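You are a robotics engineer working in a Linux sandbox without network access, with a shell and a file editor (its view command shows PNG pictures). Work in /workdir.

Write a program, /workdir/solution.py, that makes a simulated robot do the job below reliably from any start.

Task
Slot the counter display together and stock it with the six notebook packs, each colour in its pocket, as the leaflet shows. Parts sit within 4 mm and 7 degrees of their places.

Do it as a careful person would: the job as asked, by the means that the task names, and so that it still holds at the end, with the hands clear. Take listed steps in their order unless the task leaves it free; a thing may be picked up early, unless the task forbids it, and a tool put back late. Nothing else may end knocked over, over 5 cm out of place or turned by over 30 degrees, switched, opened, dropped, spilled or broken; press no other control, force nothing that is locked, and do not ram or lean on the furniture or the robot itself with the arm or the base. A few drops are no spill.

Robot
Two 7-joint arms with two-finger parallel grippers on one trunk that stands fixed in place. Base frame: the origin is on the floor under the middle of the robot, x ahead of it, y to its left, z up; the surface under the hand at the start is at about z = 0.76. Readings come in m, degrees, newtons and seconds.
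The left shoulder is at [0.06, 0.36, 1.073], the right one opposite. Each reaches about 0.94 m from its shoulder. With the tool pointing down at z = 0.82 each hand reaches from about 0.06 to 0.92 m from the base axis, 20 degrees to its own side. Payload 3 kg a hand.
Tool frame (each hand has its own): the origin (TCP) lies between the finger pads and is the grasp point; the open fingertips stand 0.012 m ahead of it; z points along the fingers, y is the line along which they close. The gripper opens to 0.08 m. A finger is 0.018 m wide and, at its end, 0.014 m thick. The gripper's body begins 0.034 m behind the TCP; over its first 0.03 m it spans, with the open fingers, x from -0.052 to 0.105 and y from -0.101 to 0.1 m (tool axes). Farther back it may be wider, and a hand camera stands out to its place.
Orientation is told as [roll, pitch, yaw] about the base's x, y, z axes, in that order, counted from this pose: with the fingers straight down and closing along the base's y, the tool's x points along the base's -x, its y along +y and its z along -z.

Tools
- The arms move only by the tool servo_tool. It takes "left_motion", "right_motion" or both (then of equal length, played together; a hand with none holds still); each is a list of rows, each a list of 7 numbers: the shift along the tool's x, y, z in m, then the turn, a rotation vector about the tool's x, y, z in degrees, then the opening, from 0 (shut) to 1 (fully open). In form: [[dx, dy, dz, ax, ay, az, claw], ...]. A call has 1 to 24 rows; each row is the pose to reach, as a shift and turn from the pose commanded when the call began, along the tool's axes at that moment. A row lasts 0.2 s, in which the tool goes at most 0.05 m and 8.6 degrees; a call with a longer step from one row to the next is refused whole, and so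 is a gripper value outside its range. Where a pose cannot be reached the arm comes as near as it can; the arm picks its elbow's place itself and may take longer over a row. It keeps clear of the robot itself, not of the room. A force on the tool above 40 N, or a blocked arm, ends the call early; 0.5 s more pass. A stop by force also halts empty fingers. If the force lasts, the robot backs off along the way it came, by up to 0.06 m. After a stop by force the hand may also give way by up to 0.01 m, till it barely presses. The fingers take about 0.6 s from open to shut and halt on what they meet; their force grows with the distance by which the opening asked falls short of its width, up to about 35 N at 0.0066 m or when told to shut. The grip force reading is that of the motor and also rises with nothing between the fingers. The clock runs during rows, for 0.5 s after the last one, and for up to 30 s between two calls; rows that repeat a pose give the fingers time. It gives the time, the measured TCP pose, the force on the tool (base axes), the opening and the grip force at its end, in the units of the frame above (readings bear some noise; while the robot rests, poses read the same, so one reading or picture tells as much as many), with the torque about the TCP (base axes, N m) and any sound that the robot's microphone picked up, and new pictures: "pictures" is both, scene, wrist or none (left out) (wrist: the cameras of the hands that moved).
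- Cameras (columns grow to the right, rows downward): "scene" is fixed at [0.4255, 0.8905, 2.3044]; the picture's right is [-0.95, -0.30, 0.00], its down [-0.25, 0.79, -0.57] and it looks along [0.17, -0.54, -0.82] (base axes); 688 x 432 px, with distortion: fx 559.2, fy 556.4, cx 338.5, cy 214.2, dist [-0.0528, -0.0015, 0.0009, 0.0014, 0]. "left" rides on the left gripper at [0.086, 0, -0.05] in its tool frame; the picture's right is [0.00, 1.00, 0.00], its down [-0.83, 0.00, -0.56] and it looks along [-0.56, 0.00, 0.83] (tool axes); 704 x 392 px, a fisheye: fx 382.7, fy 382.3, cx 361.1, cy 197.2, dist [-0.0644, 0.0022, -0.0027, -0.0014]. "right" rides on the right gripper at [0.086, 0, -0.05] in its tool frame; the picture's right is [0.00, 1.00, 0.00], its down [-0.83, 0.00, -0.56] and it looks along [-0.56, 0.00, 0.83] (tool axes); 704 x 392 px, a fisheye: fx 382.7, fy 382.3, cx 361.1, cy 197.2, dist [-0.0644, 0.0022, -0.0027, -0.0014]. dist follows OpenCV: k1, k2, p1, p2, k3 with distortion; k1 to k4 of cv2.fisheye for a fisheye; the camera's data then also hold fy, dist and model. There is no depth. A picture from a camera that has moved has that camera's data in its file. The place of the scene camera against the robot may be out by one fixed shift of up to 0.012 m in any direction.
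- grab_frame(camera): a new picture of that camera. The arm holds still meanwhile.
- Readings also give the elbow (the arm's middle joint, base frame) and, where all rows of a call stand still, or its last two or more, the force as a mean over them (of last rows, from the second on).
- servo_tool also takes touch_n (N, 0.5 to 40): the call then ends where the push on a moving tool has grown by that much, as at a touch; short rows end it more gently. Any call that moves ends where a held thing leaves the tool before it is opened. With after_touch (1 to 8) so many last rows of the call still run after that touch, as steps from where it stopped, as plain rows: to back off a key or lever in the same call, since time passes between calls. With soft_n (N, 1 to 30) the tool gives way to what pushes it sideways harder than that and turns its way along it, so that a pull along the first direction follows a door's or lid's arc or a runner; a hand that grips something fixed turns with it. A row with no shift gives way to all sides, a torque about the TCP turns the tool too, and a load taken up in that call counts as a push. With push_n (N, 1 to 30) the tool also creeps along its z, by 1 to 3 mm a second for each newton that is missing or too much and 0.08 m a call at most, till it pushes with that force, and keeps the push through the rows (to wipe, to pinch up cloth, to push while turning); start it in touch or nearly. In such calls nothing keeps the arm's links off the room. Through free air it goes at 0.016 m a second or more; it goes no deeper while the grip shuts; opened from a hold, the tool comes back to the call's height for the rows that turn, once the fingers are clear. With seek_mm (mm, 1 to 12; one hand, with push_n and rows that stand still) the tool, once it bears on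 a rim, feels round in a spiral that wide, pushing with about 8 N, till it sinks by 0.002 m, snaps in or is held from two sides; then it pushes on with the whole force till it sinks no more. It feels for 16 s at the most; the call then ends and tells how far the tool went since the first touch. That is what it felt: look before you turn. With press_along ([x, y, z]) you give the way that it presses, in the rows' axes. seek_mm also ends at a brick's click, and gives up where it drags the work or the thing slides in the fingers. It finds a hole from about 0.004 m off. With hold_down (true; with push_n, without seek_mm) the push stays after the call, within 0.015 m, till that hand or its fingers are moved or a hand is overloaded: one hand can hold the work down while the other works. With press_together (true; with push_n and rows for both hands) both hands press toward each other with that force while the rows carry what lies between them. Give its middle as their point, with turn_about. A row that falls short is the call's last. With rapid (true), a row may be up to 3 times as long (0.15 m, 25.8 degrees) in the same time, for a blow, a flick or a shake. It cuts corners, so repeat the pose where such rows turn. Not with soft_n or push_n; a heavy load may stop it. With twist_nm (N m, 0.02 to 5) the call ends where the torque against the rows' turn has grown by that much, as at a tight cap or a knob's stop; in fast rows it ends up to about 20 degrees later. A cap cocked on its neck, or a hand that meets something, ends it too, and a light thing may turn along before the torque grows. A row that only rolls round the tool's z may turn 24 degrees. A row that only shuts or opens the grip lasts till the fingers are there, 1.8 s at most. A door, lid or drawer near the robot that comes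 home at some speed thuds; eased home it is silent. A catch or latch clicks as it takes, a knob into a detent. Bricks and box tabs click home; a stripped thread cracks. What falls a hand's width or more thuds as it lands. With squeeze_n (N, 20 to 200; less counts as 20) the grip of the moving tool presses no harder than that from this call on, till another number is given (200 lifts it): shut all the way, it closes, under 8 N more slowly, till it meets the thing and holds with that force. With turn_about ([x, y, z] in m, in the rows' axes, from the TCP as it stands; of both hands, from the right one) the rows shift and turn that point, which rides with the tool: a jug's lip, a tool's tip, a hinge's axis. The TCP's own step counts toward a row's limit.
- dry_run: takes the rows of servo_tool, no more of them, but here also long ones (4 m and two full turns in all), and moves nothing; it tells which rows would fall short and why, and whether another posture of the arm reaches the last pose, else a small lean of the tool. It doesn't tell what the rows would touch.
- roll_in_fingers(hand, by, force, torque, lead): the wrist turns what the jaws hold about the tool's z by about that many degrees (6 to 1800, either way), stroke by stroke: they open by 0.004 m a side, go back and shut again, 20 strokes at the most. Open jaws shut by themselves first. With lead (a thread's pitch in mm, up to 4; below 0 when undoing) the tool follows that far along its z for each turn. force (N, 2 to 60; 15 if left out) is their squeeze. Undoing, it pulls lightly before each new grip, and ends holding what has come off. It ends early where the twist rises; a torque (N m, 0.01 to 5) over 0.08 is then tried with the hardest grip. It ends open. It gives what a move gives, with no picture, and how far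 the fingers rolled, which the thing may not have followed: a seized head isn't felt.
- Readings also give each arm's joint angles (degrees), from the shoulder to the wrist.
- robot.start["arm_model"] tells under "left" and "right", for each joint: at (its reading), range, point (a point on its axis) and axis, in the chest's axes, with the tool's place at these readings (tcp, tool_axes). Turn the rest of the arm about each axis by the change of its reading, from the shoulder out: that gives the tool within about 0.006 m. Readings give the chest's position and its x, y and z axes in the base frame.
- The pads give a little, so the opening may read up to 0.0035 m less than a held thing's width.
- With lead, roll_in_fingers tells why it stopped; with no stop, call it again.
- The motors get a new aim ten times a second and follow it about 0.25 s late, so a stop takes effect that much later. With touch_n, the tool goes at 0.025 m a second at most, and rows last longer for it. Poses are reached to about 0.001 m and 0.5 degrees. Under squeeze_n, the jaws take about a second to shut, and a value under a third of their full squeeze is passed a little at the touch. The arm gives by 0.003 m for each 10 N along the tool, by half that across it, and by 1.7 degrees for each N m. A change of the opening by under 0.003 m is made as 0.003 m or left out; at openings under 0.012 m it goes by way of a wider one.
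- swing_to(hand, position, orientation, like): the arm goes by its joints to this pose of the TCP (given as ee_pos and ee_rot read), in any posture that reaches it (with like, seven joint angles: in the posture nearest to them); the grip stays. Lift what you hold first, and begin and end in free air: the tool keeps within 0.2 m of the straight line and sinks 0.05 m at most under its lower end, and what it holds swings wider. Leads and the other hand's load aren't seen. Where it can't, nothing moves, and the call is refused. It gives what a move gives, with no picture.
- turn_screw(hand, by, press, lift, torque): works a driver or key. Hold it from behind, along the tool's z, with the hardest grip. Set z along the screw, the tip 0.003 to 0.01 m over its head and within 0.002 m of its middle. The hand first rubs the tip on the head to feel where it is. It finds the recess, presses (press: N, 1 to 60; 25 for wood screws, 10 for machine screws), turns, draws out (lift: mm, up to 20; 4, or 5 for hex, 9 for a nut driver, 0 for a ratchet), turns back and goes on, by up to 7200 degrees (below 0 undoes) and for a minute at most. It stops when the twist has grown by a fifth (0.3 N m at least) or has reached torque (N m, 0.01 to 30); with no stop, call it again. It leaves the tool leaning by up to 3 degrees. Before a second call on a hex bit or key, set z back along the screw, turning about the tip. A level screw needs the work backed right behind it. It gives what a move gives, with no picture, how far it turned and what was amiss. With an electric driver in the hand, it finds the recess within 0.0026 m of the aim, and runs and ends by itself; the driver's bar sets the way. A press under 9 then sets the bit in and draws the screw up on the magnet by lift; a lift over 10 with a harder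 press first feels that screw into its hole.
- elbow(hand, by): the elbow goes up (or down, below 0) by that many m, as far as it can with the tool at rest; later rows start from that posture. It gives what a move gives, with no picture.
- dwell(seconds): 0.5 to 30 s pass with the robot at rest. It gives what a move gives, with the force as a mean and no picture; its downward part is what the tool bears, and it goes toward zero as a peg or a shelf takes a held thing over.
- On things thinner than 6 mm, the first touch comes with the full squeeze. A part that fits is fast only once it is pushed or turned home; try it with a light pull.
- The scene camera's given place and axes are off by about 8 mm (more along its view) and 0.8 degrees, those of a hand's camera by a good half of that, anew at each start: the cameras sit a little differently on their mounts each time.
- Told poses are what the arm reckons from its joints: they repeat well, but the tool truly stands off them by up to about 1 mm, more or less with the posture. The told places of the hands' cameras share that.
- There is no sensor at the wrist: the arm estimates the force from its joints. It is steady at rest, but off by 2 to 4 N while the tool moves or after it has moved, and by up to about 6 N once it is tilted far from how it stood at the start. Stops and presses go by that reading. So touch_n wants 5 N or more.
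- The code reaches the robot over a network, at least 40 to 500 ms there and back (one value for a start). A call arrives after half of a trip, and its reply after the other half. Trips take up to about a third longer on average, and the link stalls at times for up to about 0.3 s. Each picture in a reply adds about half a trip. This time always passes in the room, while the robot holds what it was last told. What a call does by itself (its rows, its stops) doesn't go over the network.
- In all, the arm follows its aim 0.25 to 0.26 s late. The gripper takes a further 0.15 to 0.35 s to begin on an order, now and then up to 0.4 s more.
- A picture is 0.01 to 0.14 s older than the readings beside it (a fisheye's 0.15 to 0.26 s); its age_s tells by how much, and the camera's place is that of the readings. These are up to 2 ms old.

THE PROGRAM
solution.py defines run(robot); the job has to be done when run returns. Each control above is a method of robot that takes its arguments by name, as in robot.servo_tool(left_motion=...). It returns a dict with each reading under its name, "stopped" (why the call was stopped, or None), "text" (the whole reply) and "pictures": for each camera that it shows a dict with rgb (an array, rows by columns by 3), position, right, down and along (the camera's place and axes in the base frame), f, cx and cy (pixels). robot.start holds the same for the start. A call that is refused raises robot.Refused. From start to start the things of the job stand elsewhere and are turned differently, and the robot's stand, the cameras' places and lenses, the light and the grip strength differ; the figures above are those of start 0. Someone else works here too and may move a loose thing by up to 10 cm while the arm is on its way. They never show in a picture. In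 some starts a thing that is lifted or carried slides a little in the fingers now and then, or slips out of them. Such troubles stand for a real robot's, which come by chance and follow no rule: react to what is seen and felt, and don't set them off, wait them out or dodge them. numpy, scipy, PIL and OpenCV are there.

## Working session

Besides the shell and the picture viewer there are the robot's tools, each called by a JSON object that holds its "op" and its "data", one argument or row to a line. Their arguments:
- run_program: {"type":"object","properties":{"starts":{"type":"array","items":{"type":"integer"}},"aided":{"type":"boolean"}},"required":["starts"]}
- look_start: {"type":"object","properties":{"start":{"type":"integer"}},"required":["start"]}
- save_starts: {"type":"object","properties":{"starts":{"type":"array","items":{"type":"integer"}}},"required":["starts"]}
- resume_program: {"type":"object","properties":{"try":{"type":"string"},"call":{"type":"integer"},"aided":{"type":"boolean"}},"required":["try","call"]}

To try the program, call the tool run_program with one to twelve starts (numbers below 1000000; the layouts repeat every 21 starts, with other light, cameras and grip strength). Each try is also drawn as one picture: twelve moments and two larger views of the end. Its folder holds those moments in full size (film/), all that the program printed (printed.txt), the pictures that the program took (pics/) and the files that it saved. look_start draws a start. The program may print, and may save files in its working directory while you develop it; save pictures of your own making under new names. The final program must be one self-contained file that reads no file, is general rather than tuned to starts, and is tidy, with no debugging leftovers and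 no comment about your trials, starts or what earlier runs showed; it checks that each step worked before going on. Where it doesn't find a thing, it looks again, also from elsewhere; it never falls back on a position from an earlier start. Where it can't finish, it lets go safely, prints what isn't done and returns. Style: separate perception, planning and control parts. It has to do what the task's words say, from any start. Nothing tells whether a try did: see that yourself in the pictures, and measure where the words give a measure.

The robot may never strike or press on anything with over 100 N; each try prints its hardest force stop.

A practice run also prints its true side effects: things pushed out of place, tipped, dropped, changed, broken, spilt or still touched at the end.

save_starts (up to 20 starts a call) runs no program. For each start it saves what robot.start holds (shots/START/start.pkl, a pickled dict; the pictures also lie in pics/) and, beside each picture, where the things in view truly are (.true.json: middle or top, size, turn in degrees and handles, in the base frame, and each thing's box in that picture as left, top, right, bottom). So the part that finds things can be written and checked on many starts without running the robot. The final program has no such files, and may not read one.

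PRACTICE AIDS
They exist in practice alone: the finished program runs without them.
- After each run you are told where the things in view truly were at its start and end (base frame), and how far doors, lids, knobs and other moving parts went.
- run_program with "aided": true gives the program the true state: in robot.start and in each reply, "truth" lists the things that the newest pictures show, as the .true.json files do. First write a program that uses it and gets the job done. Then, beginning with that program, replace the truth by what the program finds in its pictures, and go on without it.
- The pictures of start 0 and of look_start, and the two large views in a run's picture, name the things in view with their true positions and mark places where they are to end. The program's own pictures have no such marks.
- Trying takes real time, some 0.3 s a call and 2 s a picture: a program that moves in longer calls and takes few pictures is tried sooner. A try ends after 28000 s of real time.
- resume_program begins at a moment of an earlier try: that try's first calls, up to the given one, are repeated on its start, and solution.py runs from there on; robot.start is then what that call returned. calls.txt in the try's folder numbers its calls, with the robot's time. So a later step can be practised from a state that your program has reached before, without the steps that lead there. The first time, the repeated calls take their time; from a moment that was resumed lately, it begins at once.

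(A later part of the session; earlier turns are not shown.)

```bash
cd /workdir && cat src/e_job.py
```

```text
# ======================================================================================
# JOB
# ======================================================================================

REST = {hand: tool_pose((0.38, 0.57 * SIDE[hand], 1.06)) for hand in HANDS}
SURVEYS = (
    (("left", (0.4, 0.22, 1.12), 0, 0), ("left", (0.6, 0.25, 1.12), 0, 0),
     ("right", (0.4, -0.2, 1.12), 0, 0), ("right", (0.62, -0.2, 1.13), -25, 0),
     ("right", (0.74, -0.4, 1.13), 10, -10)),
    (("left", (0.42, 0.45, 1.15), -50, 0), ("left", (0.66, 0.3, 1.15), -90, 0),
     ("left", (0.42, 0.15, 1.15), 30, 0), ("right", (0.42, -0.15, 1.15), -30, 0),
     ("right", (0.45, -0.5, 1.15), 40, 0), ("right", (0.72, -0.2, 1.15), -40, -10)),
)
ATTEMPTS = 7
OFFSETS = np.array([(0, 0, 0), (0, -0.001, 0), (0.001, 0.0005, 0), (-0.001, 0.0005, 0)])     # of the tries at a place
SEATED = 0.007                                  # a part this near to its floor is past all narrows


class Handling:
    """Moves the hands among the things on the table: looks, takes, hands over and puts down."""

    def __init__(self, robot):
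        self.arms, self.table = Arms(robot), Table()
        self.held = {}                  # hand: the grasp that it has made

    # ---- Moving and looking

    def view(self, hand):
        arms = self.arms
        return View(arms.picture(hand), hand, self.table.mounts[hand],
                    {h: arms.tool(h) for h in HANDS}, {h: arms.opening(h) for h in HANDS})

    def movers(self, hand):
        return hand_movers(self.arms.opening(hand), self.held.get(hand))

    def hand_at(self, hand):
        """The hand and its load, where they are now."""
        bodies = self.movers(hand)
        move_bodies(bodies, self.arms.aim[hand])
        return bodies

    def loaded_hand(self, hand):
        return self.hand_at(hand) if hand in self.held else []

    def go(self, hand, goal, make_way=True):
        """Takes a hand and its load along a free route; an idle hand in the way goes to rest first."""
        other = OTHER[hand]
        path, room = route(hand, self.arms.aim[hand], goal, self.movers(hand), self.table.scene() + self.loaded_hand(other))
        if room < -0.002:
            raise Trouble(f"there is no free way for the {hand} hand")
        if make_way and other not in self.held:
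            if clearance(self.movers(hand), path, self.hand_at(other), 0.08).min() < 0.065:
                self.rest(other)
        self.arms.travel(hand, path)

    def rest(self, hand, afresh=False):
        with suppress(FellShort):
            self.go(hand, REST[hand], make_way=False)
        if afresh or self.arms.wound_up(hand):
            self.arms.unwind(hand, REST[hand])

    def lower(self, hand, distance, newtons=8.0, narrows=()):
        """Goes down that far, gently at first, at last and past the narrows, which are given as depths.
        Returns how much of the way is left."""
        start = self.arms.tool(hand)[2, 3]
        self.arms.probe(hand, np.outer(cautious_steps(distance, [0.003, *narrows, distance - 0.003]), -EZ), newtons)
        return distance - (start - self.arms.tool(hand)[2, 3])

    def look_from(self, hand, tool):
        self.arms.set_opening(hand, FULL_OPENING)
        with suppress(FellShort):
            self.go(hand, tool)
        return self.view(hand)

    def lookout(self, hand, target, bearings, **options):
        """Where an empty hand can see the target from. Its bearings count toward the other side."""
        return plan_lookout(hand, target, [-SIDE[hand] * bearing for bearing in bearings],
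                            self.table.scene(), self.loaded_hand(OTHER[hand]), **options)

    def look_at(self, hand, target, bearings, **options):
        tool = self.lookout(hand, target, bearings, **options)
        if tool is None:
            raise Trouble(f"the {hand} hand finds no place to look from")
        return self.look_from(hand, tool)

    def look_round(self, target):
        """Views of the table round the target, from high up and from one side after another."""
        near = "left" if target[1] > 0 else "right"
        for hand, bearing in ((near, 130), (near, 65), (near, 0), (OTHER[near], 50), (OTHER[near], 105), (near, -55)):
            tool = self.lookout(hand, np.array([*target[:2], TABLE_Z + 0.03]), (bearing, bearing - 20, bearing + 20),
                                distances=(0.38, 0.44, 0.5), slants=((65, 0), (52, 0)))
            if tool is not None and hand not in self.held:
                if OTHER[hand] not in self.held:
                    self.rest(OTHER[hand])
                yield self.look_from(hand, tool)

    def survey(self):
        views = []
        for hand in HANDS:
            self.arms.straight(hand, raised(self.arms.aim[hand], 1.12 - self.arms.aim[hand][2, 3]))
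        for stations in SURVEYS:
            for hand in HANDS:
                self.arms.straight(OTHER[hand], raised(REST[OTHER[hand]], 0.06), 0.045)
                for _, position, yaw, pitch in (station for station in stations if station[0] == hand):
                    self.arms.straight(hand, tool_pose(position, yaw, pitch), 0.045)
                    views.append(self.view(hand))
            missing = self.table.read(views)
            if missing is None:
                return
        raise Trouble(f"the {missing} was not found")

    def locate(self, body, views, span=0.012):
        """Makes sure of the place of the body and its group from these views, or else from further ones."""
        group = self.table.group_of(body)
        if self.table.confirm(views, group, span, [body for hand in self.held for body in self.hand_at(hand)[2:]]):
            return
        if group in self.table.loose:
            self.search_for(body)
            return
        views = []
        for view in self.look_round(group[0].middle):
            views.append(view)
            if self.table.find_again(views, group):
                return
        raise Trouble(f"the {group[0].name} is lost")

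    def search_for(self, part):
        """Looks for a part that is not where it was: round that place first, then farther off."""
        self.table.lose(part)
        views = []
        for shift in ((0, 0, 0), (-0.12, 0.14, 0), (-0.12, -0.14, 0), (0.16, 0, 0)):
            target, views = part.middle + shift, views[:2]
            for count, view in enumerate(self.look_round(target), 1):
                views.append(view)
                if count == 4 and self.table.find_lost(views, part, target):
                    return
            if len(views) > 1 and self.table.find_lost(views, part, target):
                return
        raise Trouble(f"the {part.name} is lost")

    # ---- Taking and putting down

    def take(self, plan, name):
        """Grips a part. The plan gives the grasp, with its part, for things as they stand now."""
        for _ in range(6):
            grasp = plan()
            if grasp is None:
                raise Trouble(f"the {name} cannot be gripped where it is")
            hand, part, tool = grasp.hand, grasp.part, grasp.part.pose @ grasp.grip
            views = [self.look_from(hand, within_reach(hand, backed_off(tool, STAND_OFF)))]
            stand_off = self.arms.aim[hand]
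            self.locate(part, views)
            distance, angle = gap_between(tool, part.pose @ grasp.grip)
            if distance > 0.008 or angle > 5 or self.arms.aim[hand] is not stand_off:
                continue
            if part in self.table.racked and not self.table.measure_racked(views, part):
                self.search_for(part)
            elif ways_to_take(part, [grasp], self.table.scene(), least=0.0) and self.close_on(grasp):
                return hand
        raise Trouble(f"the {name} could not be gripped")

    def close_on(self, grasp):
        """Goes in from the stand-off and grips. Fingers that take a thin part by its edges first
        feel for what it lies on."""
        arms, hand, part, tool = self.arms, grasp.hand, grasp.part, grasp.part.pose @ grasp.grip
        part.snags.append(grasp.first_grip)
        arms.set_opening(hand, grasp.gape)
        arms.straight(hand, backed_off(tool, grasp.depth + WAY_IN), 0.015)
        if not arms.probe(hand, np.outer(cautious_steps(grasp.depth + WAY_IN, [WAY_IN]), tool[:3, 2])):
            arms.settle(hand, tool, np.zeros(3), 0.0006)
            if grasp.depth < PLATE and arms.probe(hand, np.outer(np.arange(1, 6) * 0.001, tool[:3, 2]), 6):
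                arms.straight(hand, backed_off(arms.aim[hand], 0.0004))
            asked, squeeze = hold_for(part, grasp)
            arms.set_opening(hand, asked, squeeze)
            if max(asked + 0.002, grasp.width - 0.003) < arms.opening(hand) < grasp.width + 0.003:
                self.held[hand] = grasp
                arms.gripping.add(hand)
                part.snags.pop()
                return True
            arms.set_opening(hand, grasp.gape)
        arms.straight(hand, within_reach(hand, backed_off(tool, STAND_OFF)), 0.015)
        return False

    def lift_out(self, hand):
        """A part that leans is wedged in its rack, and so it is set upright first."""
        arms, part = self.arms, self.held[hand].part
        part.homes.append(part.pose)
        self.table.remove(part)
        tool = within_reach(hand, stood_up(part.pose) @ inverse(part.pose) @ arms.aim[hand])
        part.pose = stood_up(part.pose)
        lifted = within_reach(hand, pose(way_out(part, tool, self.movers(hand), self.table.scene())) @ tool)
        arms.travel(hand, leg(hand, arms.aim[hand], tool, 0.003, 1.2) + [tool] + leg(hand, tool, lifted, 0.008))

    def let_go(self, hand):
        hold = self.held.pop(hand)
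        self.arms.gripping.discard(hand)
        self.arms.set_opening(hand, hold.gape)
        with suppress(FellShort):
            self.arms.straight(hand, within_reach(hand, backed_off(self.arms.aim[hand], hold.depth + 0.018)), 0.012)

    def hand_over(self, giver, goal):
        """The other hand takes the part over, with a grasp that suits the goal or leads to one that does."""
        hold, taker = self.held[giver], OTHER[giver]
        part = hold.part
        takers, scene = [grasp for grasp, _ in goal.ways(all_grasps(part.kind))], self.table.scene()
        meeting = next(itertools.chain(meetings(hold, takers, scene), relays(hold, takers, scene)), None)
        if meeting is None:
            raise Trouble(f"the {part.name} cannot be handed over")
        grasp, place = meeting
        self.rest(taker)
        self.go(giver, place @ hold.grip)
        for _ in range(3):
            part.pose = self.arms.tool(giver) @ inverse(hold.flat_grip)
            views = [self.look_from(taker, backed_off(part.pose @ grasp.grip, STAND_OFF)), self.view(giver)]
            before = part.pose
            if not self.table.measure_offered(views, part, self.arms.tool(giver)):
                raise Trouble(f"the {part.name} is not to be seen in the fingers")
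            hold.grip = inverse(part.pose) @ self.arms.tool(giver)
            if gap_between(before @ grasp.grip, part.pose @ grasp.grip)[0] < 0.008 and self.close_on(grasp):
                self.let_go(giver)
                self.rest(giver)
                return
        raise Trouble(f"the {part.name} could not be handed over")

    def pick(self, part, goal):
        """Gets the part into a hand in a way that suits the goal. Returns that hand and the part's pose there."""
        table = self.table
        for _ in range(5):
            if not self.held:
                if [part] in table.loose and plan_pick(part, table.scene(), goal) is None:
                    self.nudge(part, lambda moved, others: plan_pick(moved, others, goal))
                self.lift_out(self.take(lambda: plan_pick(part, table.scene(), goal), part.name))
            (hand, hold), = self.held.items()
            for _, place in goal.ways([hold], least=0.0):
                return hand, place
            stops = (place for stop in plan_stops(part, goal, table.scene()) for _, place in stop.ways([hold], least=0.0))
            place = next(stops, None)
            if place is None:
                self.hand_over(hand, goal)
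            else:
                self.put_down(hand, place)
        raise Trouble(f"the {part.name} is held the wrong way")

    def put_down(self, hand, place):
        hold = self.held[hand]
        self.go(hand, raised(place @ hold.grip, 0.035))
        self.lower(hand, 0.037)
        hold.part.pose = max((place @ turn for turn in turns_of(hold.part)), key=lambda turned: turned[2, 2].round(2))
        self.table.loose.append([hold.part])
        self.let_go(hand)

    def put_aside(self, hand):
        """Puts what the hand holds on a free spot of the table, the way up that it is held."""
        hold = self.held[hand]
        held = self.arms.aim[hand] @ inverse(hold.grip)
        place = plan_aside(hold, held, self.table.scene())
        if place is None:
            raise Trouble(f"there is no room to put the {hold.part.name} down")
        self.put_down(hand, place)

    def free_hands(self):
        """After a step that went wrong: notes what has left the fingers, and takes empty hands into free air."""
        arms, table = self.arms, self.table
        for hand, hold in list(self.held.items()):
            if hold.part in table.scene():
                self.let_go(hand)
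            elif not arms.holds(hand):
                del self.held[hand]
                arms.gripping.discard(hand)
                if not self.held:
                    hold.part.pose = arms.tool(hand) @ inverse(hold.grip)
                    table.lose(hold.part)
        for hand in HANDS:
            if hand not in self.held:
                with suppress(FellShort):
                    for tool in (backed_off(arms.aim[hand], 0.04), raised(backed_off(arms.aim[hand], 0.04), 0.03)):
                        if tool[2, 3] < REST[hand][2, 3] + 0.1:
                            arms.straight(hand, within_reach(hand, tool), 0.015)

    # ---- Sliding things over the table

    def overlook(self, body):
        """A view of the whole of a thing on the table, from the nearer hand."""
        return self.look_at("left" if body.middle[1] > 0 else "right", body.middle, (25, 50, 0, 75),
                            distances=(0.3, 0.35, 0.4, 0.46), slants=((62, 0), (50, 0)))

    def hover(self, tools):
        """Brings shut hands over these poses. Two hands need their plain postures to come close together."""
        for hand in HANDS:
            if hand not in tools or len(tools) > 1:
                self.rest(hand, afresh=hand in tools)
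        for hand, tool in tools.items():
            self.arms.set_opening(hand, 0)
            self.go(hand, raised(tool, 0.05), make_way=False)

    def rise_and_see(self, hands, body, place):
        """Lifts the hands off a thing that they were to slide to that place, and sees how far it came."""
        aim, group, start = self.arms.aim, self.table.group_of(body), body.pose
< truncated lines 301-475 >
        is the handle of the stand, and so it waits till the far one is in reach."""
        table, part = self.table, step.part
        group = table.group_of(part)
        if group in table.loose:
            if plan_pick(part, table.scene(), self.goal_for(part, step)) is None:
                self.clear_away([Body("reach", pose(part.middle), Shape().block(0.2, 0.2, 0.1, -0.1))])
            return
        for wanted in group[1:] if part.kind == "post" else [part]:
            if self.grasp_for(wanted, step) is None:
                grasp = self.grasp_for(wanted, step, [*table.display, *table.racked])
                if grasp is None:
                    self.pull_rack(group)
                else:
                    self.clear_away(hand_bodies(wanted.pose @ grasp.grip, FULL_OPENING))

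    def height_over(self, hand, place):
        """How high the held part is over that place on the plinth."""
        return (self.arms.tool(hand) - self.table.display[0].pose @ place @ self.held[hand].grip)[2, 3]

    def carry_over(self, hand, place, lift):
        return self.table.display[0].pose @ raised(place, lift) @ self.held[hand].grip

    def measure_hold(self, hand, watcher):
        """Measures how the part sits in the fingers and where the display stands, from the holding
        hand's view and the other's. Returns these views."""
        hold, views, tool = self.held[hand], [self.view(hand), watcher], self.arms.tool(hand)
        hold.part.pose = tool @ inverse(hold.flat_grip)
        self.locate(self.table.display[0], views, 0.004)
        if not self.table.measure_held(views, hold.part, tool):
            raise Trouble(f"the {hold.part.name} is not to be seen in the fingers")
        hold.grip = inverse(hold.part.pose) @ tool
        return views

    def align(self, hand, place, lift):
        """Brings the held part that high over its place, till the pictures show it there."""
        part = self.held[hand].part
        foot = np.outer((-0.5, 0.5), part.shape.size * EX)
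        for _ in range(3):
            views = self.measure_hold(hand, self.view(OTHER[hand]))
            goal = self.table.display[0].pose @ raised(place, lift)
            if part.kind == "header":
                if self.table.posts_toppled(views, part):
                    raise Trouble("a post leans")
                goal = over_slots(goal, self.table.posts)
            miss = np.abs(apply(goal, foot) - apply(part.pose, foot))[:, :2].max()
            self.arms.settle(hand, goal @ self.held[hand].grip, apply(inverse(self.held[hand].grip), foot[1]))
            if miss < 0.0012:
                return

    def insert(self, hand, place):
        """Brings the held part into its place, as far down as the fingers have room. Returns how
        far it has yet to slide."""
        table, hold = self.table, self.held[hand]
        part, plinth = hold.part, table.display[0]
        entering = entering_pose(part.kind, place, hand)
        low = lift_for([Body(part.kind, np.eye(4))], plinth.pose @ entering, table.display, 0.004)
        low += 0.003 * (part.kind == "post")
        high = low + 0.04
        self.go(hand, self.carry_over(hand, entering, high))
        bearings = {"panel": (70, 55, 85), "post": (100, 115, 85)}.get(part.kind, (45, 30, 60))
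        watcher = self.look_at(OTHER[hand], apply(plinth.pose @ entering, (0, 0, low + 0.02)), bearings)
        for attempt, offset in enumerate(OFFSETS):
            self.measure_hold(hand, self.view(OTHER[hand]) if attempt else watcher)
            self.arms.straight(hand, self.carry_over(hand, entering, max(low, self.height_over(hand, entering))))
            descent = leg(hand, self.arms.aim[hand], self.carry_over(hand, entering, low), 0.0033)
            if self.arms.follow({hand: descent}, touch_n=8):
                if part.kind == "post":
                    self.note_length(hand, entering)
            else:
                self.align(hand, pose(offset) @ entering, low)
                drop = max(lift_for(hand_movers(opening), self.carry_over(hand, place, 0), table.display, 0.0015)
                           for opening in (hold.width, hold.gape))
                if drop > POCKETED.get(part.kind, 0.0) + GUIDED.get(part.kind, 0.004):
                    raise Trouble(f"the {part.name} has slid in the fingers")
                if part.kind == "panel":
                    self.slot_in(hand, entering, place)
                elif part.kind == "post":
                    self.plug_in(hand, entering, place)
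                elif part.kind in POCKETED:
                    self.slide_in(hand, place, drop, offset)
                else:
                    self.work_in(hand, place, drop)
                seated = self.height_over(hand, place) < max(drop + 0.003, SEATED)
                if part.kind == "header":
                    seated = self.in_both_slots(hand, place) and seated
                if seated:
                    return drop
            self.arms.straight(hand, raised(self.arms.aim[hand], high - self.height_over(hand, entering)), 0.01)
            if self.in_way_of(part):
                raise Trouble("a post leans")
        raise Trouble(f"the {part.name} does not go in")

    def in_both_slots(self, hand, place):
        """A header that misses a slot turns in the fingers, or pushes the post aside."""
        header, views = self.held[hand].part, self.measure_hold(hand, self.view(OTHER[hand]))
        return not self.table.posts_toppled(views, header) and self.table.sits(header, place)

    def work_in(self, hand, place, drop):
        """Lowers the held part into its place. Where it catches, it is wiggled under a light push."""
        part = self.held[hand].part
        for _ in range(4):
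            height = self.height_over(hand, place)
            self.lower(hand, height - (drop or -0.0035), 8, [height - NOTCH_ENTRY] * (part.kind in BOARD_HEIGHT))
            height = self.height_over(hand, place)
            if height < max(drop + 0.003, SEATED):
                return
            self.arms.wiggle(hand, raised(self.table.display[0].pose @ place, height), 0.002)
            if not max(drop + 0.003, SEATED) < self.height_over(hand, place) < height - 0.002:
                return

    def slide_in(self, hand, place, drop, offset):
        """A pocket's back wall is higher than its front: the part keeps off that wall till it is
        past its top, and then goes down close along it."""
        arms = self.arms
        if self.lower(hand, min(0.011, self.height_over(hand, place) - drop)) < 0.002:
            shift = self.table.display[0].pose[:3, :3] @ (0.002 * EY - offset)
            arms.follow({hand: [pose(shift) @ arms.aim[hand]] * 2})
            if self.height_over(hand, place) > drop + 0.001:
                self.work_in(hand, place, drop)

    def slot_in(self, hand, entering, place):
        """A panel's back corner finds the slot first; then its foot follows and is levelled."""
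        arms, across = self.arms, self.table.display[0].pose[:3, 0]
        grip, deep = self.held[hand].grip, SLOT_DEPTH - 0.012
        for width in (0, 0.003, 0.0045):
            if self.height_over(hand, entering) > deep + 0.003:
                if width:
                    sweep = [across * width * share - 0.001 * EZ for share in np.sin(np.linspace(0, 2 * np.pi, 21))]
                    arms.follow({hand: [pose(shift) @ arms.aim[hand] for shift in sweep]})
                self.lower(hand, self.height_over(hand, entering) - deep, 6)
        if self.height_over(hand, entering) <= deep + 0.003:
            level = arms.aim[hand] @ inverse(entering @ grip) @ place @ grip
            arms.follow({hand: leg(hand, arms.aim[hand], level, 0.002, 0.8)})
            self.lower(hand, self.height_over(hand, place) + 0.0035)

    def note_length(self, hand, entering):
        """A leaning post that touches the rim of its hole shows how far it reaches out of the
        fingers. Returns by how much that was misjudged."""
        hold, error = self.held[hand], self.height_over(hand, entering) - (SLOT_DEPTH - 0.0015)
        hold.grip = raised(hold.grip, error)
        return abs(error)

    def plug_in(self, hand, entering, place):
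        """A post's lowest corner dips into the hole and is led into that corner of it; then the
        post is set upright and goes down."""
        arms, way = self.arms, self.table.display[0].pose[:3, :3] @ post_corner(hand)
        if self.lower(hand, self.height_over(hand, entering) - 0.012, 6) > 0.001:
            if self.note_length(hand, entering) > 0.006:
                return
            slope = np.tan(np.radians(POST_LEAN))
            shifts = np.outer(np.linspace(0, POST_INSET + 0.0035, 8), way - slope * EZ) + 0.0003 * EZ
            arms.follow({hand: [pose(shift) @ arms.aim[hand] for shift in shifts]})
            if self.lower(hand, self.height_over(hand, entering) - 0.0125, 6) > 0.0015:
                return
        upright = self.carry_over(hand, place, self.height_over(hand, entering))
        arms.follow({hand: leg(hand, arms.aim[hand], upright, 0.005, 1.2)})
        self.lower(hand, self.height_over(hand, place) + 0.0035)

    def release(self, hand, place, drop):
        """Lets the part go in its place. Where it has a way to slide yet, the fingers guide it."""
        hold = self.held[hand]
        hold.part.pose = self.table.display[0].pose @ place
        self.table.display.append(hold.part)
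        if drop:
            self.arms.set_opening(hand, hold.width + 0.003)
        self.let_go(hand)
        self.arms.set_opening(hand, FULL_OPENING)

    def check(self, step, views):
        """Measures where the step's part has come to stand on the display."""
        self.locate(self.table.display[0], views, 0.004)
        if not (self.table.measure_fitted(views, step.part) and self.table.sits(step.part, step.place)):
            self.table.lose(step.part)
            raise Trouble(f"the {step.name} does not sit in its place")

    def in_way_of(self, part):
        """The steps whose posts lean too much for this part, if it is the header."""
        return [step for step in self.steps if part.kind == "header" and step.name == "post" and leans(step.part)]

    def check_post(self, step, hand):
        """Measures a post on the display from its side and from the front."""
        self.check(step, [self.look_at(hand, step.part.middle + 0.07 * EZ, (bearing, bearing - 15, bearing + 15))
                          for bearing in (100, 15)])

    def true_up(self, step):
        """Sets a leaning post upright between the fingers, without gripping it."""
        arms, table, post = self.arms, self.table, step.part
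        place, hands = table.display[0].pose @ step.place, [hand for hand in HANDS if hand not in self.held]
        for hand in self.held:
            self.rest(hand)
        self.check_post(step, hands[-1])
        for _ in range(2):
            grasp = plan_true_up(post, place, table.scene(without=[post]), hands) if leans(post) else None
            if grasp is None:
                return
            hand, tool = grasp.hand, place @ grasp.grip
            self.go(hand, backed_off(tool, STAND_OFF))
            arms.set_opening(hand, grasp.gape)
            if not arms.probe(hand, np.outer(cautious_steps(STAND_OFF, [STAND_OFF]), tool[:3, 2])):
                for opening in (POST_SIDE + 0.008, POST_SIDE + 0.002, grasp.gape):
                    arms.set_opening(hand, opening)
                post.pose = max((place @ turn for turn in turns_of(post)), key=lambda turned: np.sum(turned * post.pose))
            arms.straight(hand, backed_off(tool, STAND_OFF), 0.012)
            self.check_post(step, hand)

    def fit(self, step):
        if [step] != self.steps_left()[:1]:
            return
        if step.part is None:
            step.part = self.choose(step)
        for hand in HANDS:
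            if hand in self.held and self.held[hand].part is not step.part:
                self.put_aside(hand)
            if hand not in self.held and self.arms.wound_up(hand):
                self.rest(hand)
        for leaning in self.in_way_of(step.part):
            self.true_up(leaning)
        if not self.held:
            self.make_handy(step)
        hand, place = self.pick(step.part, self.goal_for(step.part, step))
        place = inverse(self.table.display[0].pose) @ place
        self.release(hand, place, self.insert(hand, place))
        self.check(step, [self.view(hand), self.view(OTHER[hand])])

    # ---- The whole job

    def steps_left(self):
        return [step for step in self.steps if step.part not in self.table.display]

    def recover(self, afresh):
        """Brings hands and beliefs back in order after a step that went wrong; afresh, also the postures."""
        table = self.table
        self.free_hands()
        for hand in HANDS:
            if afresh:
                self.rest(hand, afresh)
        for hand, hold in list(self.held.items()):
            if hold.part not in [step.part for step in self.steps]:
                self.put_aside(hand)
        for part in list(table.lost):
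            steps = [step for step in self.steps_left() if step.name == part.name]
            part.homes += [table.display[0].pose @ step.place for step in steps]
            self.search_for(part)
            for step in steps:
                if table.sits(part, step.place):
                    for other in steps:
                        other.part = part if other is step else None
                    table.remove(part)
                    table.display.append(part)

    def persist(self, action, *arguments):
        """Does one thing, with fresh attempts where it goes wrong."""
        fell_short = False
        for attempt in range(ATTEMPTS):
            try:
                if attempt:
                    self.recover(fell_short)
                return action(*arguments)
            except Trouble as trouble:
                if attempt == ATTEMPTS - 1:
                    raise
                print(f"Trying again: {trouble}.")
                fell_short = isinstance(trouble, FellShort)

    def work(self):
        for action in (self.survey, self.bring_plinth, self.calibrate):
            self.persist(action)
        while self.steps_left():
            self.persist(self.fit, self.steps_left()[0])
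            self.persist(self.return_racks)

    def finish(self):
        """Puts down what is still held, and takes the hands clear."""
        with suppress(Trouble):
            self.free_hands()
        for hand in HANDS:
            with suppress(Trouble):
                if hand in self.held:
                    self.put_aside(hand)
                self.rest(hand)


def run(robot):
    job = Job(robot)
    try:
        job.work()
        print("The display is built and stocked.")
    except Trouble as trouble:
        print(f"Giving up: {trouble}. Not in place: {', '.join(step.name for step in job.steps_left())}.")
    job.finish()
```

```bash
cd /workdir && sed -n 295,480p src/e_job.py
```

```text
            self.arms.set_opening(hand, 0)
            self.go(hand, raised(tool, 0.05), make_way=False)

    def rise_and_see(self, hands, body, place):
        """Lifts the hands off a thing that they were to slide to that place, and sees how far it came."""
        aim, group, start = self.arms.aim, self.table.group_of(body), body.pose
        self.arms.follow({hand: [raised(aim[hand], lift) for lift in (0.01, 0.04, 0.07)] for hand in hands})
        aim.update({hand: self.arms.tool(hand) for hand in hands})
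        place_bodies(group, place)
        views = [self.overlook(body)]
        self.table.track(views, group, start)
        self.locate(body, views)

    def drag(self, body, hand, tools, newtons):
        """Draws a thing over the table with shut fingertips on its top."""
        arms = self.arms
        self.hover({hand: tools[0]})
        arms.straight(hand, raised(tools[0], 0.008))
        touched = self.lower(hand, 0.016, 6) > 0.001
        start = arms.tool(hand)
        if touched:
            arms.draw(hand, [tool[:3, 3] - tools[0][:3, 3] for tool in tools], newtons)
        shift = pose((arms.tool(hand) - start)[:3, 3] * (1, 1, 0))
        self.rise_and_see([hand], body, come_to_rest(body.shape, shift @ body.pose))

    def nudge(self, part, handy):
        """Draws a part to a place where it is handy. Tells whether there was a way to."""
        plan = plan_nudge(part, self.table.scene(), handy)
        if plan is not None:
            self.drag(part, *plan, 6)
        return plan is not None


class Job(Handling):
    """The leaflet's steps, and what has to be made ready for them."""

    def __init__(self, robot):
        super().__init__(robot)
        self.steps = leaflet()
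        self.site, self.homes = None, {}

    # ---- Making room

    def frame_at_site(self):
        return [Body("plinth", self.site), *self.table.display[1:],
                *(Body(step.name, self.site @ step.place) for step in self.steps_left()
                  if step.name == "panel" or step.name in BOARD_HEIGHT)]

    def clear_away(self, zone):
        """Sets aside the risers that stand in the zone, or where they could not be gripped later."""
        table, frame, left = self.table, self.frame_at_site(), []

        def fine(riser, others):
            place = next(step.place for step in self.steps if step.name == riser.kind)
            pocket = Goal(riser, self.site @ place, frame, POCKETED[riser.kind])
            return room_for(riser, riser.pose, zone)[0] >= 0.02 and plan_grasp(riser, others + frame, pocket) is not None

        def goals_for(riser):
            others = table.scene(without=[riser])
            low, high = sorted(rack[0].pose[1, 3] for rack in table.racks[:2])
            spots = table_spots(riser.middle, (low - 0.115, high + 0.25))
            rooms = room_for(riser, spots, [*others, *frame, *zone])
            for margin, (spot, room) in itertools.product((0.05, 0.025), zip(spots, rooms)):
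                if room >= margin and fine(Body(riser.kind, spot), others):
                    yield Goal(riser, spot, others)

        for _ in range(12):
            risers = [part for part, in table.loose if "riser" in part.kind and part not in left
                      and not fine(part, table.scene(without=[part, *table.display]))]
            if not risers:
                return
            free = [riser for riser in risers if plan_grasp(riser, table.scene())]
            riser = max(free or risers, key=lambda body: body.middle[2])
            if not free and riser.pose[2, 2] > 0.99 and self.nudge(riser, functools.partial(plan_grasp, least=0.008)):
                continue
            goals = itertools.tee(itertools.islice(goals_for(riser), 40))
            goal = next(itertools.chain((goal for goal in goals[0] if plan_grasp(riser, table.scene(), goal)), goals[1]), None)
            if goal is not None:
                self.put_down(*self.pick(riser, goal))
            elif room_for(riser, riser.pose, zone)[0] >= 0.005:
                left.append(riser)
            else:
                raise Trouble(f"there is no room for the {riser.name}")
        raise Trouble("the risers could not be set aside")

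    def bring_plinth(self):
        """Slides the plinth to where both hands reach all of it, and turns it to face the robot."""
        table, plinth = self.table, self.table.display[0]
        self.site = plan_site(plinth, table.racked)
        for attempt in range(10):
            distance, angle = gap_between(plinth.pose, self.site)
            slack = 1 + attempt // 6
            if distance < slack * SITE_SHIFT and angle < slack * SITE_TURN:
                self.site = plinth.pose
                return
            self.clear_away(swept_by(plinth, self.site))
            if attempt == 0:
                self.locate(plinth, [self.overlook(plinth)])
            plan = plan_carry(plinth, self.site, table.racked) if distance < 0.09 else None
            if plan is None:
                self.drag_plinth()
            else:
                self.carry_plinth(plan)
        raise Trouble("the plinth could not be brought within reach")

    def drag_plinth(self):
        display = self.table.display
        plan = plan_drag(display[0], self.site, self.table.scene(without=display))
        if plan is None:
            raise Trouble("no hand gets at the plinth")
        self.drag(display[0], *plan, 16)

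    def carry_plinth(self, plan):
        """Follows a plan that has room among the risers, or else sets them aside for the given one."""
        arms, plinth = self.arms, self.table.display[0]
        grips, places = plan_carry(plinth, self.site, self.table.scene(without=[plinth])) or plan
        if grips is plan[0]:
            hands = [body for grip in grips.values() for place in places for body in hand_bodies(place @ grip, 0)]
            self.clear_away(swept_by(plinth, self.site) + hands)
        tools = {hand: places[0] @ grip for hand, grip in grips.items()}
        self.hover(tools)
        down = {hand: [raised(tool, lift) for lift in np.linspace(0.045, 0, 10)] for hand, tool in tools.items()}
        if not arms.follow(down, touch_n=10):
            arms.carry_between([np.eye(4)] * 12)
            arms.carry_between([place @ inverse(places[0]) for place in places])
            apart = unit(arms.tool("left")[:3, 3] - arms.tool("right")[:3, 3])
            arms.follow({hand: [pose(apart * SIDE[hand] * 0.008) @ arms.aim[hand]] * 2 for hand in HANDS})
        self.rise_and_see(HANDS, plinth, places[-1])

    def calibrate(self):
        plinth, views = self.table.display[0], []
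        for hand in HANDS:
            for bearing, distance in ((0, 0.24), (85, 0.3), (160, 0.24), (60, 0.2)):
                views.append(self.look_at(hand, plinth.middle, (bearing, bearing - 20, bearing + 20),
                                          distances=distance + np.array([0, 0.04, 0.08, 0.14]), slants=((60, 0),)))
        self.locate(plinth, views)
        if self.table.calibrate(views, [self.table.display]) < 0.75:
            raise Trouble("the cameras do not agree on the plinth")
        self.table.slack = 0.0005

    def fixtures(self, rack):
        """The things round a rack that cannot be set aside."""
        return [body for group in (self.table.display, *self.table.racks) if group is not rack for body in group]

    def slide_rack(self, rack, place):
        """Slides a rack over the table by one of the parts in it."""
        self.clear_away([Body(rack[0].kind, place)])
        hand = self.take(lambda: plan_handle(rack, place, self.table.scene(without=rack)), rack[0].name)
        motion = place @ inverse(rack[0].pose)
        self.arms.follow({hand: leg(hand, self.arms.aim[hand], motion @ self.arms.aim[hand], 0.005, 2)})
        self.let_go(hand)
        self.rise_and_see([hand], rack[0], place)

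    def pull_rack(self, rack):
        place = plan_pull(rack, self.homes.setdefault(rack[0], rack[0].pose), self.fixtures(rack))
        if place is not None:
            self.slide_rack(rack, place)

    def return_racks(self):
        """A rack goes back as soon as its far parts are out."""
        for rack in self.table.racks[:2]:
            home = self.homes.get(rack[0], rack[0].pose)
            if rack[1:] and gap_between(rack[0].pose, home)[0] > 0.03 and all_handy(rack, home, self.fixtures(rack)):
                self.slide_rack(rack, home)

    # ---- Fitting a part

    def goal_for(self, part, step):
        table = self.table
        return Goal(part, table.display[0].pose @ step.place, table.scene(), POCKETED.get(part.kind, 0.0))

    def grasp_for(self, part, step, scene=None):
        return plan_grasp(part, scene or self.table.scene(), self.goal_for(part, step))

    def choose(self, step):
        """The handiest part for the step; of the panels, the foremost."""
        parts = [part for part in self.table.scene(without=self.table.display) if part.name == step.name]
        return min(parts, key=lambda part: (part.kind != "panel" and cost_of(self.grasp_for(part, step)), part.middle[0]))

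    def make_handy(self, step):
        """Makes room round a part that has no plain grasp, or draws its rack nearer. The near post
        is the handle of the stand, and so it waits till the far one is in reach."""
        table, part = self.table, step.part
        group = table.group_of(part)
        if group in table.loose:
            if plan_pick(part, table.scene(), self.goal_for(part, step)) is None:
```

```bash
cd /workdir && sed -n 1,350p src/c_planning.py
```

```text
# ======================================================================================
# PLANNING
# ======================================================================================

DOWN = np.diag([-1.0, 1.0, -1.0, 1.0])          # the tool with its fingers straight down
SIDE = {"left": 1, "right": -1}
OTHER = {"left": "right", "right": "left"}
SHOULDER = {hand: np.array([0.06, 0.36 * SIDE[hand], 1.073]) for hand in HANDS}
UPPER_ARM, FOREARM, FOREARM_KINK, WRIST_OFFSET, WRIST_TO_TCP = 0.3266, 0.3928, 12.0, 0.088, 0.207
LONGEST_STRETCH, SHORTEST_STRETCH, FARTHEST_ACROSS = 0.711, 0.24, 0.28
TWIST_MIDDLE, TWIST_SPAN = -45.0, 157.0         # of the last joint
MOST_BEND, MOST_ROLL = 135.0, 115.0             # between forearm and tool, and about the forearm
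STEEPEST = 67.0                                 # the tool's tilt near to things
STAND_OFF = 0.065                               # of a hand that looks at what it is about to grip
APPROACH = (0, 0.015, 0.03, STAND_OFF)          # where its room is checked on the way in
WAY_IN = 0.008                                  # from fingertips to a part, when they begin to feel their way
HANDS_APART, WRISTS_APART = 0.025, 0.2
CAMERA_IN_TOOL, CAMERA_DIP = np.array([0.086, 0, -0.05]), 56.0


def tool_pose(position, yaw=0.0, pitch=0.0):
    return pose(position, yaw, pitch) @ DOWN


def backed_off(tool, distance):
    return tool @ pose((0, 0, -distance))


def dot(first, second):
    return (first * second).sum(-1, keepdims=True)


def tilt_of(tools):
    """How far the fingers point away from straight down."""
    return np.degrees(np.arccos(np.clip(-tools[..., 2, 2], -1, 1)))


class Wrist:
    """How an arm with its elbow up holds the tool, or each of several tools."""

    def __init__(self, hand, tools):
        axis = tools[..., :3, 2]
        forearm = flange = tools[..., :3, 3] - WRIST_TO_TCP * axis - SHOULDER[hand]
        for _ in range(2):
            out = unit(forearm - dot(forearm, axis) * axis)
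            centre = flange - WRIST_OFFSET * out
            length = np.sqrt(dot(centre, centre))
            cosine = (length ** 2 + FOREARM ** 2 - UPPER_ARM ** 2) / (2 * length * FOREARM)
            droop = np.arccos(np.clip(cosine, -1, 1)) + np.radians(FOREARM_KINK)
            under = unit(centre * centre[..., 2:] / length ** 2 - EZ)
            forearm = centre / length * np.cos(droop) + under * np.sin(droop)
        twist = np.degrees(np.arctan2(-dot(out, tools[..., :3, 1]), -dot(out, tools[..., :3, 0])))[..., 0]
        self.stretch, self.twist = length[..., 0], wrap(SIDE[hand] * twist - TWIST_MIDDLE)
        self.bend = np.degrees(np.arccos(np.clip(dot(forearm, axis)[..., 0], -1, 1)))
        self.roll = np.degrees(np.arccos(np.clip(dot(unit(np.cross(forearm, axis)), unit(np.cross(EZ, centre)))[..., 0], -1, 1)))
        self.forearm = np.zeros(tools.shape)
        self.forearm[..., :3, :] = np.stack([np.cross(np.cross(axis, out), forearm), np.cross(axis, out), forearm,
                                             centre + SHOULDER[hand]], -1)
        self.forearm[..., 3, 3] = 1


def reaches(hand, tools):
    wrist = Wrist(hand, tools)
    easy = (tilt_of(tools) < 25) | (wrist.roll <= np.minimum(4 * wrist.bend - 20, MOST_ROLL)) & (wrist.bend <= MOST_BEND)
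    return (easy & (SHORTEST_STRETCH <= wrist.stretch) & (wrist.stretch <= LONGEST_STRETCH)
            & (np.abs(wrist.twist) <= TWIST_SPAN) & (-SIDE[hand] * tools[..., 1, 3] <= FARTHEST_ACROSS))


def within_reach(hand, tool):
    """The pose, drawn toward the shoulder as far as the arm's length demands."""
    for _ in range(6):
        excess = Wrist(hand, tool).stretch - LONGEST_STRETCH
        if excess <= 0:
            break
        tool = pose(unit((SHOULDER[hand] - tool[:3, 3]) * (1, 1, 0)) * (excess + 0.0003)) @ tool
    return tool


def leg(hand, start, end, step=0.04, turn=7.5):
    """Poses along a straight line, with the tool turning the way round that the wrist can go."""
    def coordinates(tool):
        tilt = unit(np.cross(-EZ, tool[:3, 2])) * tilt_of(tool)
        out = tool[:3, 3] - SHOULDER[hand]
        middle = np.degrees(np.arctan2(out[1], out[0])) + TWIST_MIDDLE * SIDE[hand]
        yaw = yaw_of(step_pose([0, 0, 0, *-tilt]) @ tool @ DOWN)
        return np.r_[tool[:3, 3], tilt[:2], middle + wrap(yaw - middle)]

    first, change = coordinates(start), coordinates(end) - coordinates(start)
    if gap_between(start, end)[1] < 10:
        change[5] = wrap(change[5])
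    count = int(max(np.linalg.norm(change[:3]) / step, np.linalg.norm(change[3:]) / turn)) + 1
    return [step_pose([*values[:5], 0]) @ pose(yaw=values[5]) @ DOWN
            for values in (first + change * (i + 1) / count for i in range(count))]


def box_gaps(first, second, poses):
    """For each pose of the first boxes in the frame of the second, a lower bound of their
    distance, from the axes that may separate them. Boxes come as (lows, highs)."""
    turns = poses[:, :3, :3]
    own, eye = turns.transpose(0, 2, 1), np.broadcast_to(np.eye(3), turns.shape)
    mixed = np.cross(eye[:, :, None], own[:, None] + (1e-7, 2e-7, 3e-7)).reshape(-1, 9, 3)
    axes = np.concatenate([eye, own, unit(mixed)], axis=1)
    middles = (first[0] + first[1]) / 2 @ own + poses[:, None, :3, 3]
    at_first = axes @ middles.transpose(0, 2, 1)
    half_first = np.abs(axes @ turns) @ (first[1] - first[0]).T / 2
    at_second, half_second = axes @ (second[0] + second[1]).T / 2, np.abs(axes) @ (second[1] - second[0]).T / 2
    gaps = np.abs(at_first[..., None] - at_second[:, :, None]) - half_first[..., None] - half_second[:, :, None]
    return gaps.max(1).min((1, 2))


def clearance(movers, poses, scene, most=0.06):
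    """For each pose, the room between the scene and the bodies that ride in that pose's frame."""
    poses = np.reshape(poses, (-1, 4, 4))
    room = np.full(len(poses), most)
    for mover, body in itertools.product(movers, scene):
        relative = inverse(body.pose) @ poses @ mover.pose
        middles = relative[:, :3, :3] @ mover.shape.middle + relative[:, :3, 3]
        outside = np.maximum(np.abs(middles - body.shape.middle) - body.shape.size / 2, 0)
        near = np.linalg.norm(outside, axis=1) - np.linalg.norm(mover.shape.size) / 2 < room
        if near.any():
            gaps = box_gaps((mover.shape.lows, mover.shape.highs), (body.shape.lows, body.shape.highs),
                            relative[near])
            room[near] = np.minimum(room[near], gaps)
    return room


def room_for(body, places, scene, most=0.06):
    """The room that a body would have in each of these places."""
    return clearance([Body(body.kind, np.eye(4), body.shape)], places, scene, most)


def hand_movers(opening, hold=None):
    """The bodies that ride with a tool: the hand, and what it holds."""
    movers = hand_bodies(np.eye(4), opening)
    return movers + [Body(hold.part.kind, inverse(hold.grip))] if hold else movers


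def route(hand, start, goal, movers, scene):
    """Up, across and down, at the lowest height that leaves enough room. Returns the poses and that room."""
    floor, scene = max(start[2, 3], goal[2, 3]), [*scene, TABLE]
    at_start, at_goal = clearance(movers, [start, goal], scene)
    wanted, best = min(0.04, 0.9 * at_goal), None
    for height in np.arange(floor, max(1.33, floor + 0.01), 0.02):
        corners = [start, *(within_reach(hand, raised(end, height - end[2, 3])) for end in (start, goal)), goal]
        pairs = list(zip(corners, corners[1:]))
        up, across, down = (clearance(movers, leg(hand, *pair, 0.012, 4), scene).min() for pair in pairs)
        up -= min(at_start, 0)
        room = min(across, wanted) + 3 * min(up, down, 0)
        if best is None or room > best[0] + 0.002:
            best = room, min(across, up, down), pairs
        if room >= wanted or across >= wanted and up < 0:
            break
    _, room, pairs = best
    path = [tool for pair in pairs if max(gap_between(*pair)) > 1e-4 for tool in leg(hand, *pair)]
    return [within_reach(hand, tool) for tool in path[:-1]] + [goal], room


def way_out(part, tool, movers, scene):
    """The shift that lifts a gripped part from among the things round it."""
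    axes = [axis * np.sign(axis[2]) for axis in part.pose[:3, :3].T]
    ways = [way for way in (*axes, EZ, -tool[:3, 2]) if way[2] > 0.5]

    def room_along(start, way):
        path = [pose(way * lift) @ start for lift in np.arange(0.006, 0.12, 0.008)]
        return np.minimum(clearance(movers, path, scene), 0.001).mean()

    way = max(ways, key=lambda way: room_along(tool, way) + 0.0005 * way[2])
    lifts = np.arange(0.035, 0.13, 0.015)
    return way * next((lift for lift in lifts if room_along(pose(way * lift) @ tool, EZ) > 0), lifts[-1])


def lift_for(movers, tool, scene, room):
    """How far the tool has to be raised till its bodies have that much room."""
    lifts = np.arange(0, 0.3, 0.001)
    enough = clearance(movers, [raised(tool, lift) for lift in lifts], scene, room + 0.001) >= room
    return lifts[np.argmax(enough)]


class Grasp:
    """A way to take a part: the hand, the tool's pose in the part's frame, the width between
    the fingers and how far they reach down the part's sides; once it is chosen, also the part."""

    def __init__(self, hand, grip, width, depth, cost):
        self.hand, self.grip, self.width, self.depth, self.cost = hand, grip, width, depth, cost
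        self.part, self.first_grip = None, grip

    @property
    def gape(self):
        """How far the fingers open round the part."""
        return min(FULL_OPENING, self.width + (0.006 if self.width == PACK_THICKNESS else 0.011))

    @property
    def flat_grip(self):
        """The grip as the pads allow it: the part lies flat between them, and can only slide and turn there."""
        return self.first_grip @ step_pose(pose_step(inverse(self.first_grip) @ self.grip) * (1, 0, 1, 0, 1, 0))

    def changed(self, **values):
        grasp = copy.copy(self)
        vars(grasp).update(values)
        return grasp


def both_ways(*values):
    return sorted({sign * value for value in values for sign in (-1, 1)})


# The plain grips on an upright part: places along its top edge, depths of the fingertips under
# that edge, and turns of the tool about its closing line. Deep grips bear a part that slides a little.
PLAIN_GRIPS = {
    "panel": ((NOTCH_AT[-1],), (0.04, 0.032, 0.024), (0,)),
    **dict.fromkeys([*BOARD_HEIGHT, "header"],
                    (both_ways(0, 0.035, 0.05, 0.058, 0.068), (0.04, 0.032, 0.024, 0.018, 0.013), (0,))),
    "low riser": (both_ways(0, 0.015, 0.03), (0.024, 0.013), both_ways(0, 20)),
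    "tall riser": (both_ways(0, 0.015, 0.03), (0.04, 0.026, 0.013), both_ways(0, 20)),
    "pack": (both_ways(0, 0.012, 0.024, 0.034), (0.036, 0.027, 0.0175), both_ways(0, 15, 30)),
    "post": (both_ways(0, 0.007), (0.04, 0.024), both_ways(*range(0, 70, 6))),
}


def grasps_along(shape, frame, width, alongs, depths, pitches):
    """The grasps over one side of a part. The frame's z points out of that side, its y is the closing line."""
    found = []
    for along, depth, pitch, yaw in itertools.product(alongs, depths, pitches, (0, 180)):
        grip = frame @ tool_pose((along, 0, FINGER_TIP - depth)) @ pose(pitch=pitch, yaw=yaw)
        sight = inverse(grip) @ pose(shape.middle)
        poor_view = sight[0, 3] > 0.002
        lever = np.linalg.norm(np.cross(grip[:3, 3] - shape.middle, frame[:3, 2]))
        found.append(Grasp(None, grip, width, depth, 20 * lever - 100 * depth + abs(pitch) / 20 + 2 * poor_view))
    rooms = clearance(hand_movers(found[0].gape), [grasp.grip for grasp in found], [Body("part", np.eye(4), shape)])
    return [grasp.changed(hand=hand) for grasp, room in zip(found, rooms) if room > 0.0003 for hand in HANDS]


@functools.cache
def plain_grasps(kind):
    shape = SHAPES[kind]
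    return grasps_along(shape, pose(shape.size * EZ), PACK_THICKNESS if kind == "pack" else shape.size[1], *PLAIN_GRIPS[kind])


def pinches(kind):
    """The blocks of a part that fit between the fingers, each with the axis along which they close."""
    shape = SHAPES[kind]
    low, high = shape.lows.min(0), shape.highs.max(0)
    if kind == "pack":
        return [(shape.lows[1] * (1, 1, 0), shape.highs[1], 1)]
    found = [(low, high, axis) for axis in range(3) if shape.size[axis] < FULL_OPENING - 0.004]
    if kind == "panel":
        found.append((low, np.array([2 * NOTCH_AT[0] - low[0], high[1], BOARD_HEIGHT["price board"] + SLOT_DEPTH]), 2))
    return found


def side_frames(low, high, closing):
    """The four sides of a block round its closing line: each one's frame, its length, and the depth under it."""
    size, axes = high - low, np.eye(3)
    for out in (sign * axes[axis] for axis in range(3) if axis != closing for sign in (1, -1)):
        frame = pose((low + high + out * size) / 2)
        frame[:3, :3] = np.transpose([np.cross(axes[closing], out), axes[closing], out])
        yield frame, np.abs(frame[:3, 0]) @ size, np.abs(out) @ size


@functools.cache
def all_grasps(kind):
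    """The grasps for a part that lies in any pose."""
    shape, found = SHAPES[kind], []
    for low, high, closing in pinches(kind):
        for frame, length, room in side_frames(low, high, closing):
            span = max(0.0, length / 2 - 0.012)
            alongs = np.linspace(-span, span, 1 + 2 * round(span / 0.024))
            depths = (0.002, 0.008) if room <= PLATE else [d for d in (0.012, 0.024, 0.038) if d < room + 0.011]
            pitches = both_ways(0, 15, 30) if room <= PLATE else both_ways(0, 20, 40, 60)
            found += grasps_along(shape, frame, round((high - low)[closing], 4), alongs, depths, pitches)
    on_part = [np.any(np.all((shape.lows - 0.003 < point) & (point < shape.highs + 0.003), axis=1))
               for point in (apply(grasp.grip, (0, 0, FINGER_TIP - min(grasp.depth / 2, 0.009))) for grasp in found)]
    found = list(itertools.compress(found, on_part))
    return plain_grasps(kind) + [grasp.changed(cost=grasp.cost + 1.5 + 3 * (abs(grasp.grip[2, 1]) > 0.5)) for grasp in found]


def hold_for(part, grasp):
    """The opening to ask for and the hardest squeeze: the risers are light cartons."""
    if "riser" in part.kind:
        return grasp.width - 0.004, 20
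    return 0.0, 24 if grasp.width == PACK_THICKNESS else 200


def turns_of(part):
    """The turns that a part may have in its place."""
    return same_outline(part.shape) if part.reversible else [np.eye(4)]


def in_reach(options, place):
    """The grasps with which their hands can come to the part there, hold it and lift it a little."""
    found = []
    for hand in HANDS:
        own = [grasp for grasp in options if grasp.hand == hand]
        tools = place @ np.reshape([grasp.grip for grasp in own], (-1, 4, 4))
        outside = tools @ step_pose(np.outer([-grasp.depth - WAY_IN for grasp in own], np.eye(6)[2]))
        able = (reaches(hand, tools) & reaches(hand, raised(tools, 0.035)) & reaches(hand, outside)
                & (tilt_of(tools) <= STEEPEST))
        strain = 3 * np.maximum(Wrist(hand, tools).stretch - 0.5, 0) + np.maximum(tilt_of(tools) - 30, 0) / 15
        found += [own[i].changed(cost=own[i].cost + strain[i]) for i in np.flatnonzero(able)]
    return found


def with_room(options, place, scene, backs=(0,), least=0.0015, ample=0.0075):
    """The grasps whose hands have room there, and on the last stretch of their way in; the best first."""
    for back in backs:
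        found = []
        for gape in {grasp.gape for grasp in options}:
            own = [grasp for grasp in options if grasp.gape == gape]
            tools = backed_off(place @ np.array([grasp.grip for grasp in own]), back)
            rooms = clearance(hand_movers(gape if back < STAND_OFF else FULL_OPENING), tools, scene, ample)
            found += [grasp.changed(cost=grasp.cost + (back == 0) * 200 * (ample - room))
                      for grasp, room in zip(own, rooms) if room >= least]
        options = found
    return sorted(options, key=lambda grasp: grasp.cost)


def usable(options, place, scene, backs=(0,), least=0.0015):
    """The grasps for which hand and forearm have reach and room with the part at that place."""
    found, arm = [], [Body("forearm", np.eye(4), LOWER_ARM)]
    options = with_room(in_reach(options, place), place, [*scene, TABLE], backs, least, least + 0.006)
    for hand in HANDS:
        own = [grasp for grasp in options if grasp.hand == hand]
        if own:
            tools = place @ np.array([grasp.grip for grasp in own])
            rooms = [clearance(arm, Wrist(hand, backed_off(tools, back)).forearm, [*scene, TABLE], 0.01)
                     for back in {0, max(backs)}]
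            found += itertools.compress(own, np.min(rooms, axis=0) >= 0.005)
    return sorted(found, key=lambda grasp: grasp.cost)


def ways_to_take(part, options, scene, least=0.0015):
    """The grasps with which the part can be taken where it is; those that have snagged come last.
    A board that leans toward the part gives way to the fingers."""
    def snags(grasp):
        return sum(np.abs(grasp.grip - grip).max() < 0.4 and gap_between(grasp.grip, grip)[0] < 0.02 for grip in part.snags)

    leaning = [body for body in scene if body is not part and body.shape.size[1] == PLATE and leans(body)]
    firm = [body for body in scene if body is not part and body not in leaning]
    firm += [Body(body.kind, stood_up(body.pose)) for body in leaning]
    options = usable(options, part.pose, firm, APPROACH, least)
    options = with_room(options, part.pose, leaning, least=-0.006, ample=least)
    return sorted((grasp.changed(part=part, cost=grasp.cost + 2.5 * snags(grasp)) for grasp in options), key=cost_of)


class Goal:
    """Where a part is to go: its poses there, the things round it, and from how high it may be let go."""

    def __init__(self, part, place, scene, drop=0.0):
```

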